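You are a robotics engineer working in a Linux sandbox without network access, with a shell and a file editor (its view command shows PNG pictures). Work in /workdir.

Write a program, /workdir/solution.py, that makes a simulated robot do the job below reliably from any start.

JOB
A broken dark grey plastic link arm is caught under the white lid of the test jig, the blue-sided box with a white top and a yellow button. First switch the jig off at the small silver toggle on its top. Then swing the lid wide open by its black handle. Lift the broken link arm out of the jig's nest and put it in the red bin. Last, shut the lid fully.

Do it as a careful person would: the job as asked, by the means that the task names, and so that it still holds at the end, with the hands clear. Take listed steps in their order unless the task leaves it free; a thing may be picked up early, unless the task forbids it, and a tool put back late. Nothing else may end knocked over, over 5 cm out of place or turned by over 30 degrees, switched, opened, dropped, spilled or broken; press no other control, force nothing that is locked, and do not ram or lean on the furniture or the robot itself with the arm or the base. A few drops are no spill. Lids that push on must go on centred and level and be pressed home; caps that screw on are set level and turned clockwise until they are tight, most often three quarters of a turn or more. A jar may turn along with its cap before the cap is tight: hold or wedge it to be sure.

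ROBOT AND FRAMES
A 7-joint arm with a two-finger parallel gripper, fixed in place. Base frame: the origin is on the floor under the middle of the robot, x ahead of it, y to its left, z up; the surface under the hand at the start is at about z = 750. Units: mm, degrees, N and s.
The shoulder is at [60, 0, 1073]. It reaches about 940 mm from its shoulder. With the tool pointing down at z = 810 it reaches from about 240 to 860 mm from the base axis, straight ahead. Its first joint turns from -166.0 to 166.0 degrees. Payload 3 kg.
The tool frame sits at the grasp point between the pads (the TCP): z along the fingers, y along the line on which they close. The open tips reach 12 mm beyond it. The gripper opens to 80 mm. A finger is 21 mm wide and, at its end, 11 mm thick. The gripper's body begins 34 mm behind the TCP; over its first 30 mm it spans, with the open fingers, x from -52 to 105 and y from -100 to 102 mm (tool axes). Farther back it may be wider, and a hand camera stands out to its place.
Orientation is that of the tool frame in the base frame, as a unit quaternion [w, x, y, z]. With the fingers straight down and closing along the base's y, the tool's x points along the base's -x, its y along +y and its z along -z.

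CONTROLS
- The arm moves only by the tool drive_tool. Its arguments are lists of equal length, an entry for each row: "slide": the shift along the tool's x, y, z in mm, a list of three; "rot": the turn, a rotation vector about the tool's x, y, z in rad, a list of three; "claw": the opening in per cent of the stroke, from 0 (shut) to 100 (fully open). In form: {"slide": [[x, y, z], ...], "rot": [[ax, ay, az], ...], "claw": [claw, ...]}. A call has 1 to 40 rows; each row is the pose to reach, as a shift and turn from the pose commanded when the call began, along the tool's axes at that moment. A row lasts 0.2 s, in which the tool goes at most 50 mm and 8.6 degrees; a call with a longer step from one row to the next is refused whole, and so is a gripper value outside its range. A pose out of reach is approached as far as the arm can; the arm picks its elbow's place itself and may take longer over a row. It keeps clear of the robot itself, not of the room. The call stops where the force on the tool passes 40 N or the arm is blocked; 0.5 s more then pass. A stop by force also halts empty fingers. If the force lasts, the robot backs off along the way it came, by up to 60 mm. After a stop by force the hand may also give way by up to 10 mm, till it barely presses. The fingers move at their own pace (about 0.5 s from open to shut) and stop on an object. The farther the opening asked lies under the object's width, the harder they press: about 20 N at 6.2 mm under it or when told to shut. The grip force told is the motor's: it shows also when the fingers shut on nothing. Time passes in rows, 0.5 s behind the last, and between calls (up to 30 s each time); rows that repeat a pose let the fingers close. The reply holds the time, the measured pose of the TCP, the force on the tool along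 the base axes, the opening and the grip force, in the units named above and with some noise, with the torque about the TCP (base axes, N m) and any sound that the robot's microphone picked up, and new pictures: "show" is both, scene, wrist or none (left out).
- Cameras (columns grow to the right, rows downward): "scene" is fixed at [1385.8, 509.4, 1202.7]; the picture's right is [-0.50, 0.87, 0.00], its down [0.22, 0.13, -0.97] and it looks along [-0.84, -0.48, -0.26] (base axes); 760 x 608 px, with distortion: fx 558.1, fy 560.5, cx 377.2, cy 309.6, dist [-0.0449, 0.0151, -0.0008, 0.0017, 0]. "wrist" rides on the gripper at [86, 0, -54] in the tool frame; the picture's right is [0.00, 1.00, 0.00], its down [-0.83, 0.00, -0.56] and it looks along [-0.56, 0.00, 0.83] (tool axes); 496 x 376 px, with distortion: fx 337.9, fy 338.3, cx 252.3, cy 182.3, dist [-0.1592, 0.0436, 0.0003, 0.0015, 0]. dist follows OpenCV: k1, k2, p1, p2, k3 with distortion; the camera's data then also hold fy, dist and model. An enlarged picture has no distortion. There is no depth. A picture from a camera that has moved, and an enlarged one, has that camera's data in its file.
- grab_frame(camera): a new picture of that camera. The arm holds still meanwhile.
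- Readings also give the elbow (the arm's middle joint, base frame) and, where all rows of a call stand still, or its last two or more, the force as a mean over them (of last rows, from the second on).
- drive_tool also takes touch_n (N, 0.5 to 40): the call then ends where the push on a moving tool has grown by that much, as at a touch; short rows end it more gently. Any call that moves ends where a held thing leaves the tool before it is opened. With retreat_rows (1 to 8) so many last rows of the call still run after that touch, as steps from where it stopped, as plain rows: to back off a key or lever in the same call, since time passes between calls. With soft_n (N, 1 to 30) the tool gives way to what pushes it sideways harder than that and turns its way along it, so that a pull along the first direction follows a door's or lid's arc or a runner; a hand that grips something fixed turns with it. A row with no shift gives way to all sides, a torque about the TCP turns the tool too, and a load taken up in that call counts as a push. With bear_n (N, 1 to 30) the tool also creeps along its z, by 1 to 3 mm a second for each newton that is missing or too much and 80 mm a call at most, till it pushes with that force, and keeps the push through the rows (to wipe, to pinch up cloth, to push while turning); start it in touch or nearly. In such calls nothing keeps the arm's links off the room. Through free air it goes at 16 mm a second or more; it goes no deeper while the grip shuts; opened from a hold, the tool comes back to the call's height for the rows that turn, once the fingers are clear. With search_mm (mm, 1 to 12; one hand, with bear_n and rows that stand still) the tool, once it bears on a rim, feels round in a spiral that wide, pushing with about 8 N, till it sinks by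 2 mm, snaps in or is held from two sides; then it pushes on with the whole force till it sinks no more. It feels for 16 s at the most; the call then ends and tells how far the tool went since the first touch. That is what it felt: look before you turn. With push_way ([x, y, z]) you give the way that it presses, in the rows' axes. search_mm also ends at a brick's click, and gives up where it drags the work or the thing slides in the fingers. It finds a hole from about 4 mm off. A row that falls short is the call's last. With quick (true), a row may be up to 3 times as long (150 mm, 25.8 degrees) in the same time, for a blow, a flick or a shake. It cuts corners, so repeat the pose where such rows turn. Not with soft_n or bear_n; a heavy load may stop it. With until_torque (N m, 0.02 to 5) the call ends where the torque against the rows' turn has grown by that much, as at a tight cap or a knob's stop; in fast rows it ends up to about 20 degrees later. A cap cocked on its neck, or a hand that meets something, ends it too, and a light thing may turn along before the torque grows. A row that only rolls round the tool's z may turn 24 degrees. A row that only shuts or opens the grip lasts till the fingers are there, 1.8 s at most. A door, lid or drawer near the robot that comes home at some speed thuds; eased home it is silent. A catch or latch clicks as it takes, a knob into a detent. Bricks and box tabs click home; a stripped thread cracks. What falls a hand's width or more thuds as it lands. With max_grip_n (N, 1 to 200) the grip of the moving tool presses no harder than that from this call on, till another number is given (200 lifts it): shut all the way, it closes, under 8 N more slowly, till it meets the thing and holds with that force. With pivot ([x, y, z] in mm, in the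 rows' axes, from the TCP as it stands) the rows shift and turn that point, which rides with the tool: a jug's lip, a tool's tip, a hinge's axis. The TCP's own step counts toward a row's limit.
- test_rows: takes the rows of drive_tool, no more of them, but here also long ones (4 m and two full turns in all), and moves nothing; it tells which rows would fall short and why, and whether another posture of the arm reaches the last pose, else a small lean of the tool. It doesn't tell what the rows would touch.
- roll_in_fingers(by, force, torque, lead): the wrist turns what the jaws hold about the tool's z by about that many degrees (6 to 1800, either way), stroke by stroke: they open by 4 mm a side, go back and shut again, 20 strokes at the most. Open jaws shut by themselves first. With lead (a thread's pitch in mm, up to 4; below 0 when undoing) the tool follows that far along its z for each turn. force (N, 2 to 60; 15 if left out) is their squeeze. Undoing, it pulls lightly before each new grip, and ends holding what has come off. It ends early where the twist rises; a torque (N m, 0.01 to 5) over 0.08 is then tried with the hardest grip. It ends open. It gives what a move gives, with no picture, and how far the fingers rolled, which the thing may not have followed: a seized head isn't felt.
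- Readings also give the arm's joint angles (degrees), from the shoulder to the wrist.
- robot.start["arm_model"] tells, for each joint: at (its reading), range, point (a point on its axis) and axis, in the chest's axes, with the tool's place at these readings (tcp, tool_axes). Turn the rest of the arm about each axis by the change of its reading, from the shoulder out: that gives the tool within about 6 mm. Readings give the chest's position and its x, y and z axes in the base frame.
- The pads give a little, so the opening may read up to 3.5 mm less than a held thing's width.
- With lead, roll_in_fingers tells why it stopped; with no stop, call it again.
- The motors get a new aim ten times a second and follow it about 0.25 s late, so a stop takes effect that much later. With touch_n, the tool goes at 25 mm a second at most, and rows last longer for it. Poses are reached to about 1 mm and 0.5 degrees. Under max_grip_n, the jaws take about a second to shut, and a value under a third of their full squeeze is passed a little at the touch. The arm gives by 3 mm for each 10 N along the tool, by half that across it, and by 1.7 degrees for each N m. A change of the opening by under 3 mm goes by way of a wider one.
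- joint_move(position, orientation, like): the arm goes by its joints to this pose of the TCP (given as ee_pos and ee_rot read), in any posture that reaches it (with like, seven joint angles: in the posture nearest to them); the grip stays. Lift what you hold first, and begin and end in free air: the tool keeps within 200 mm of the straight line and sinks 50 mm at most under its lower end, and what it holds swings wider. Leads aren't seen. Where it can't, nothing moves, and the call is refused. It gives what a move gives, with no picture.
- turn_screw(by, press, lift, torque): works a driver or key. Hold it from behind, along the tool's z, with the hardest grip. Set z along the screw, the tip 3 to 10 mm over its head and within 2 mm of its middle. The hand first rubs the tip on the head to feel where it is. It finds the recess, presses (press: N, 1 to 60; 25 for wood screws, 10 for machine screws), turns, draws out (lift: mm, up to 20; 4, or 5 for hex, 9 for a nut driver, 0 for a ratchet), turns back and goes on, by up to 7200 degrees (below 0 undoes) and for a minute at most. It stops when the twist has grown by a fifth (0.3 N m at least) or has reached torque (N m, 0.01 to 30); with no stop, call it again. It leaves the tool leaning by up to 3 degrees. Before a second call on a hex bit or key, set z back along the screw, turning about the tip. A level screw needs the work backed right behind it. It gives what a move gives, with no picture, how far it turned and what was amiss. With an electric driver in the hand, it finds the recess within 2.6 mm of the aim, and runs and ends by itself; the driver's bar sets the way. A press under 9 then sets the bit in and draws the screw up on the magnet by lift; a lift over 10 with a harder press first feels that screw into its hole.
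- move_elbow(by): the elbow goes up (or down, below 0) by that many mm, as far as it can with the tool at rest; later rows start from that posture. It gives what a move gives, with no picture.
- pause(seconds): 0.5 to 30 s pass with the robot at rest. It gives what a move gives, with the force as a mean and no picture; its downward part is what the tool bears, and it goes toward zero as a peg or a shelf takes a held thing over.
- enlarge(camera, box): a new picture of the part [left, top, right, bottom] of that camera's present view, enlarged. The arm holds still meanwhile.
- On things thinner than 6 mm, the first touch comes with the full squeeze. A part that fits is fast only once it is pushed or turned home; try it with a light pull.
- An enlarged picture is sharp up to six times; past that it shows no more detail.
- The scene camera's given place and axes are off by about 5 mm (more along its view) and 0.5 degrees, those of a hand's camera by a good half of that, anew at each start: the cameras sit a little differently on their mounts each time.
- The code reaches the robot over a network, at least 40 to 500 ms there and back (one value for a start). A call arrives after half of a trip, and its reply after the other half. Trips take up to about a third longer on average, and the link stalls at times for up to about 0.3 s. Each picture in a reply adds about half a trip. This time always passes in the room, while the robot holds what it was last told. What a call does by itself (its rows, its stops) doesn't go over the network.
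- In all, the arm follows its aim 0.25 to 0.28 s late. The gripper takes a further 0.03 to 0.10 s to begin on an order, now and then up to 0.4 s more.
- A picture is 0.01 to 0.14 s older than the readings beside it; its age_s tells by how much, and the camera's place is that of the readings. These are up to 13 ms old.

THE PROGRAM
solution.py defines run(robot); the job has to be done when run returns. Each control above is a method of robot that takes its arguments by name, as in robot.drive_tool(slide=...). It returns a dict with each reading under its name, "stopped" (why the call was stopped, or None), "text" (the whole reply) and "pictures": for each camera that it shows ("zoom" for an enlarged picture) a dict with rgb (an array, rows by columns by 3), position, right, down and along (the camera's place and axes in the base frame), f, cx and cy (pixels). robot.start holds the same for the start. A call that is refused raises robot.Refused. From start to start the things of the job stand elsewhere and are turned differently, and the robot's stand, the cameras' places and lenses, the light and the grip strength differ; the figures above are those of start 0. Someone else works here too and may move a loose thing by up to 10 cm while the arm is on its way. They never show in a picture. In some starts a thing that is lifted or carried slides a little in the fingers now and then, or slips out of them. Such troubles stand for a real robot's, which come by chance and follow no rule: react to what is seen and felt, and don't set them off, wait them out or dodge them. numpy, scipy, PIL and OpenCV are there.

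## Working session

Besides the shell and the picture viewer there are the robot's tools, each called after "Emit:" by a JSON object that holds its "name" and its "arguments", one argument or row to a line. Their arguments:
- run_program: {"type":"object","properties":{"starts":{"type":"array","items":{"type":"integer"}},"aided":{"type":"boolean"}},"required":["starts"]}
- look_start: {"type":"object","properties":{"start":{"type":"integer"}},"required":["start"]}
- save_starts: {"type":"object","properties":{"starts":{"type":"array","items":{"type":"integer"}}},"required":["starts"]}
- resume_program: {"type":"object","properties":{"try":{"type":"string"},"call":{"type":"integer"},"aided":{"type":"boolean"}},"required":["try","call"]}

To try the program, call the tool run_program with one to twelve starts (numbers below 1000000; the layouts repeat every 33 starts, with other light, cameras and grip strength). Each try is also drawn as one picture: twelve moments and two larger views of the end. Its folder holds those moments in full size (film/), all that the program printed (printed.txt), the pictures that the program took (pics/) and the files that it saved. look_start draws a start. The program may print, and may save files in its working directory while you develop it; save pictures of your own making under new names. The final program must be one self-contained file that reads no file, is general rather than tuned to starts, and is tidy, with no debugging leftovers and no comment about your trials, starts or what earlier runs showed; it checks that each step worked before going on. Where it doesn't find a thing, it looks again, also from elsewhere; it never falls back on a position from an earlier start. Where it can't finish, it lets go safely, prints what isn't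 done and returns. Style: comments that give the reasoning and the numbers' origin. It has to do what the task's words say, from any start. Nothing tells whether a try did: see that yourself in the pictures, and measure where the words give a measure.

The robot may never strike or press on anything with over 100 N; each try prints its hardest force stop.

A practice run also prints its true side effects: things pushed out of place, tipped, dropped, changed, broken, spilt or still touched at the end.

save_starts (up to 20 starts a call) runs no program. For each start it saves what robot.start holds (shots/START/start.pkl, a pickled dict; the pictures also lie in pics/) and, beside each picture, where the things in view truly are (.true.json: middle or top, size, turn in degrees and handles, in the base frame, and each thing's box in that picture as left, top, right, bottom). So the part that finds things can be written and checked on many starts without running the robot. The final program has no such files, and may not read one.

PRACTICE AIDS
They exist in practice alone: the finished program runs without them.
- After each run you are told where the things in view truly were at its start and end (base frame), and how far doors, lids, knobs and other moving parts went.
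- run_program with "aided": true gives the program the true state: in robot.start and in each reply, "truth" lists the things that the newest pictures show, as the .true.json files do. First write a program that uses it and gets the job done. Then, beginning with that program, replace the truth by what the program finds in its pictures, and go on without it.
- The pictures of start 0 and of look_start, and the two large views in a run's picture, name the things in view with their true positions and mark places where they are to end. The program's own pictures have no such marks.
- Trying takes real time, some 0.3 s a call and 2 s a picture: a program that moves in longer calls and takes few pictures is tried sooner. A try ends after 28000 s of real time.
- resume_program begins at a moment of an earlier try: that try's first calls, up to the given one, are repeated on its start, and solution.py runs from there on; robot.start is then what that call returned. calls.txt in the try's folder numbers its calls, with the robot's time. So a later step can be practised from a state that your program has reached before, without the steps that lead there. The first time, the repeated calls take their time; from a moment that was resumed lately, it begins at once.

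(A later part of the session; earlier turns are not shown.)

View /workdir/dev/t.jpg

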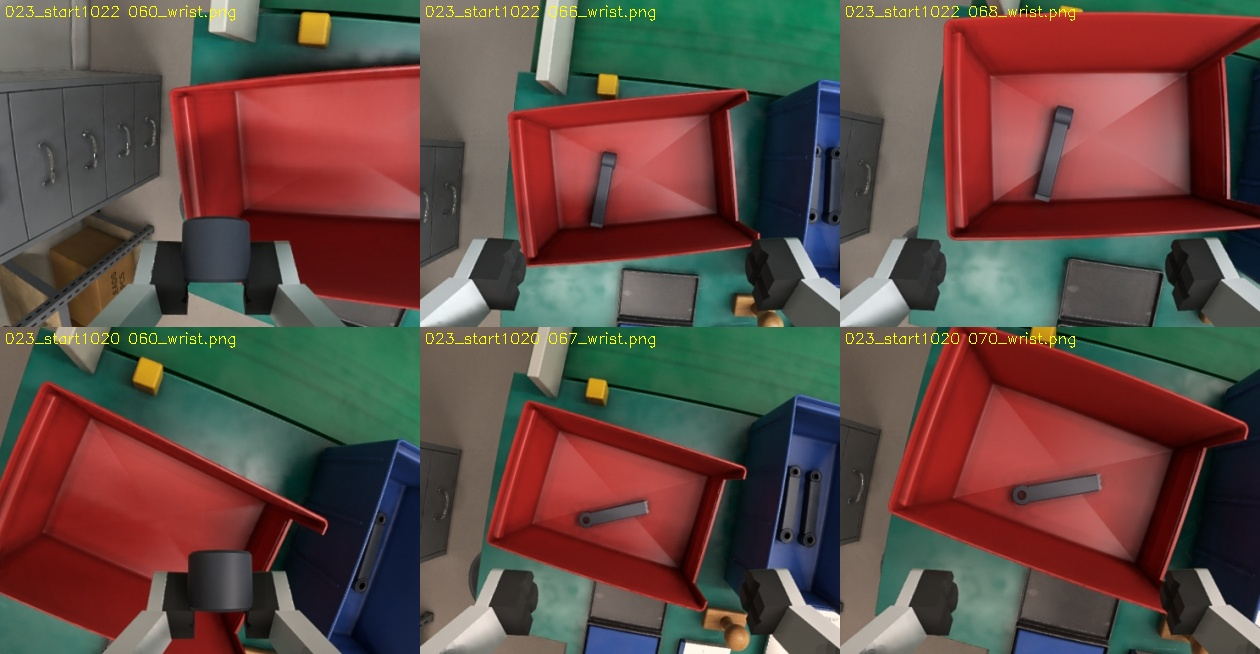

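```bash
cd /workdir && for s in 992 993; do echo "== $s"; sed -n '31,48p' runs/021_start$s/calls.txt | tr '\n' ';'; echo; done; ls -la solution.py
```

```text
== 992
31 71.8 s drive_tool;32 72.0 s grab_frame;33 72.5 s grab_frame;34 80.6 s drive_tool;35 88.7 s drive_tool;36 91.2 s drive_tool;37 92.9 s drive_tool;38 95.4 s drive_tool;39 96.8 s drive_tool;40 99.2 s drive_tool;41 104.1 s drive_tool;42 104.3 s grab_frame;43 115.8 s drive_tool;44 116.0 s grab_frame;45 124.4 s drive_tool;46 132.7 s drive_tool;47 135.2 s drive_tool;48 136.9 s drive_tool;
== 993
31 67.2 s drive_tool;32 67.3 s grab_frame;33 67.5 s grab_frame;34 75.0 s drive_tool;35 83.0 s drive_tool;36 85.9 s drive_tool;37 86.9 s drive_tool;38 89.0 s drive_tool;39 91.2 s drive_tool;40 95.4 s drive_tool;41 103.5 s drive_tool;42 105.5 s drive_tool;43 109.7 s drive_tool;44 109.8 s grab_frame;45 111.2 s drive_tool;46 118.7 s drive_tool;47 120.0 s drive_tool;48 122.4 s drive_tool;
-rw-r--r-- 1 agent agent 46934 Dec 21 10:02 solution.py
```

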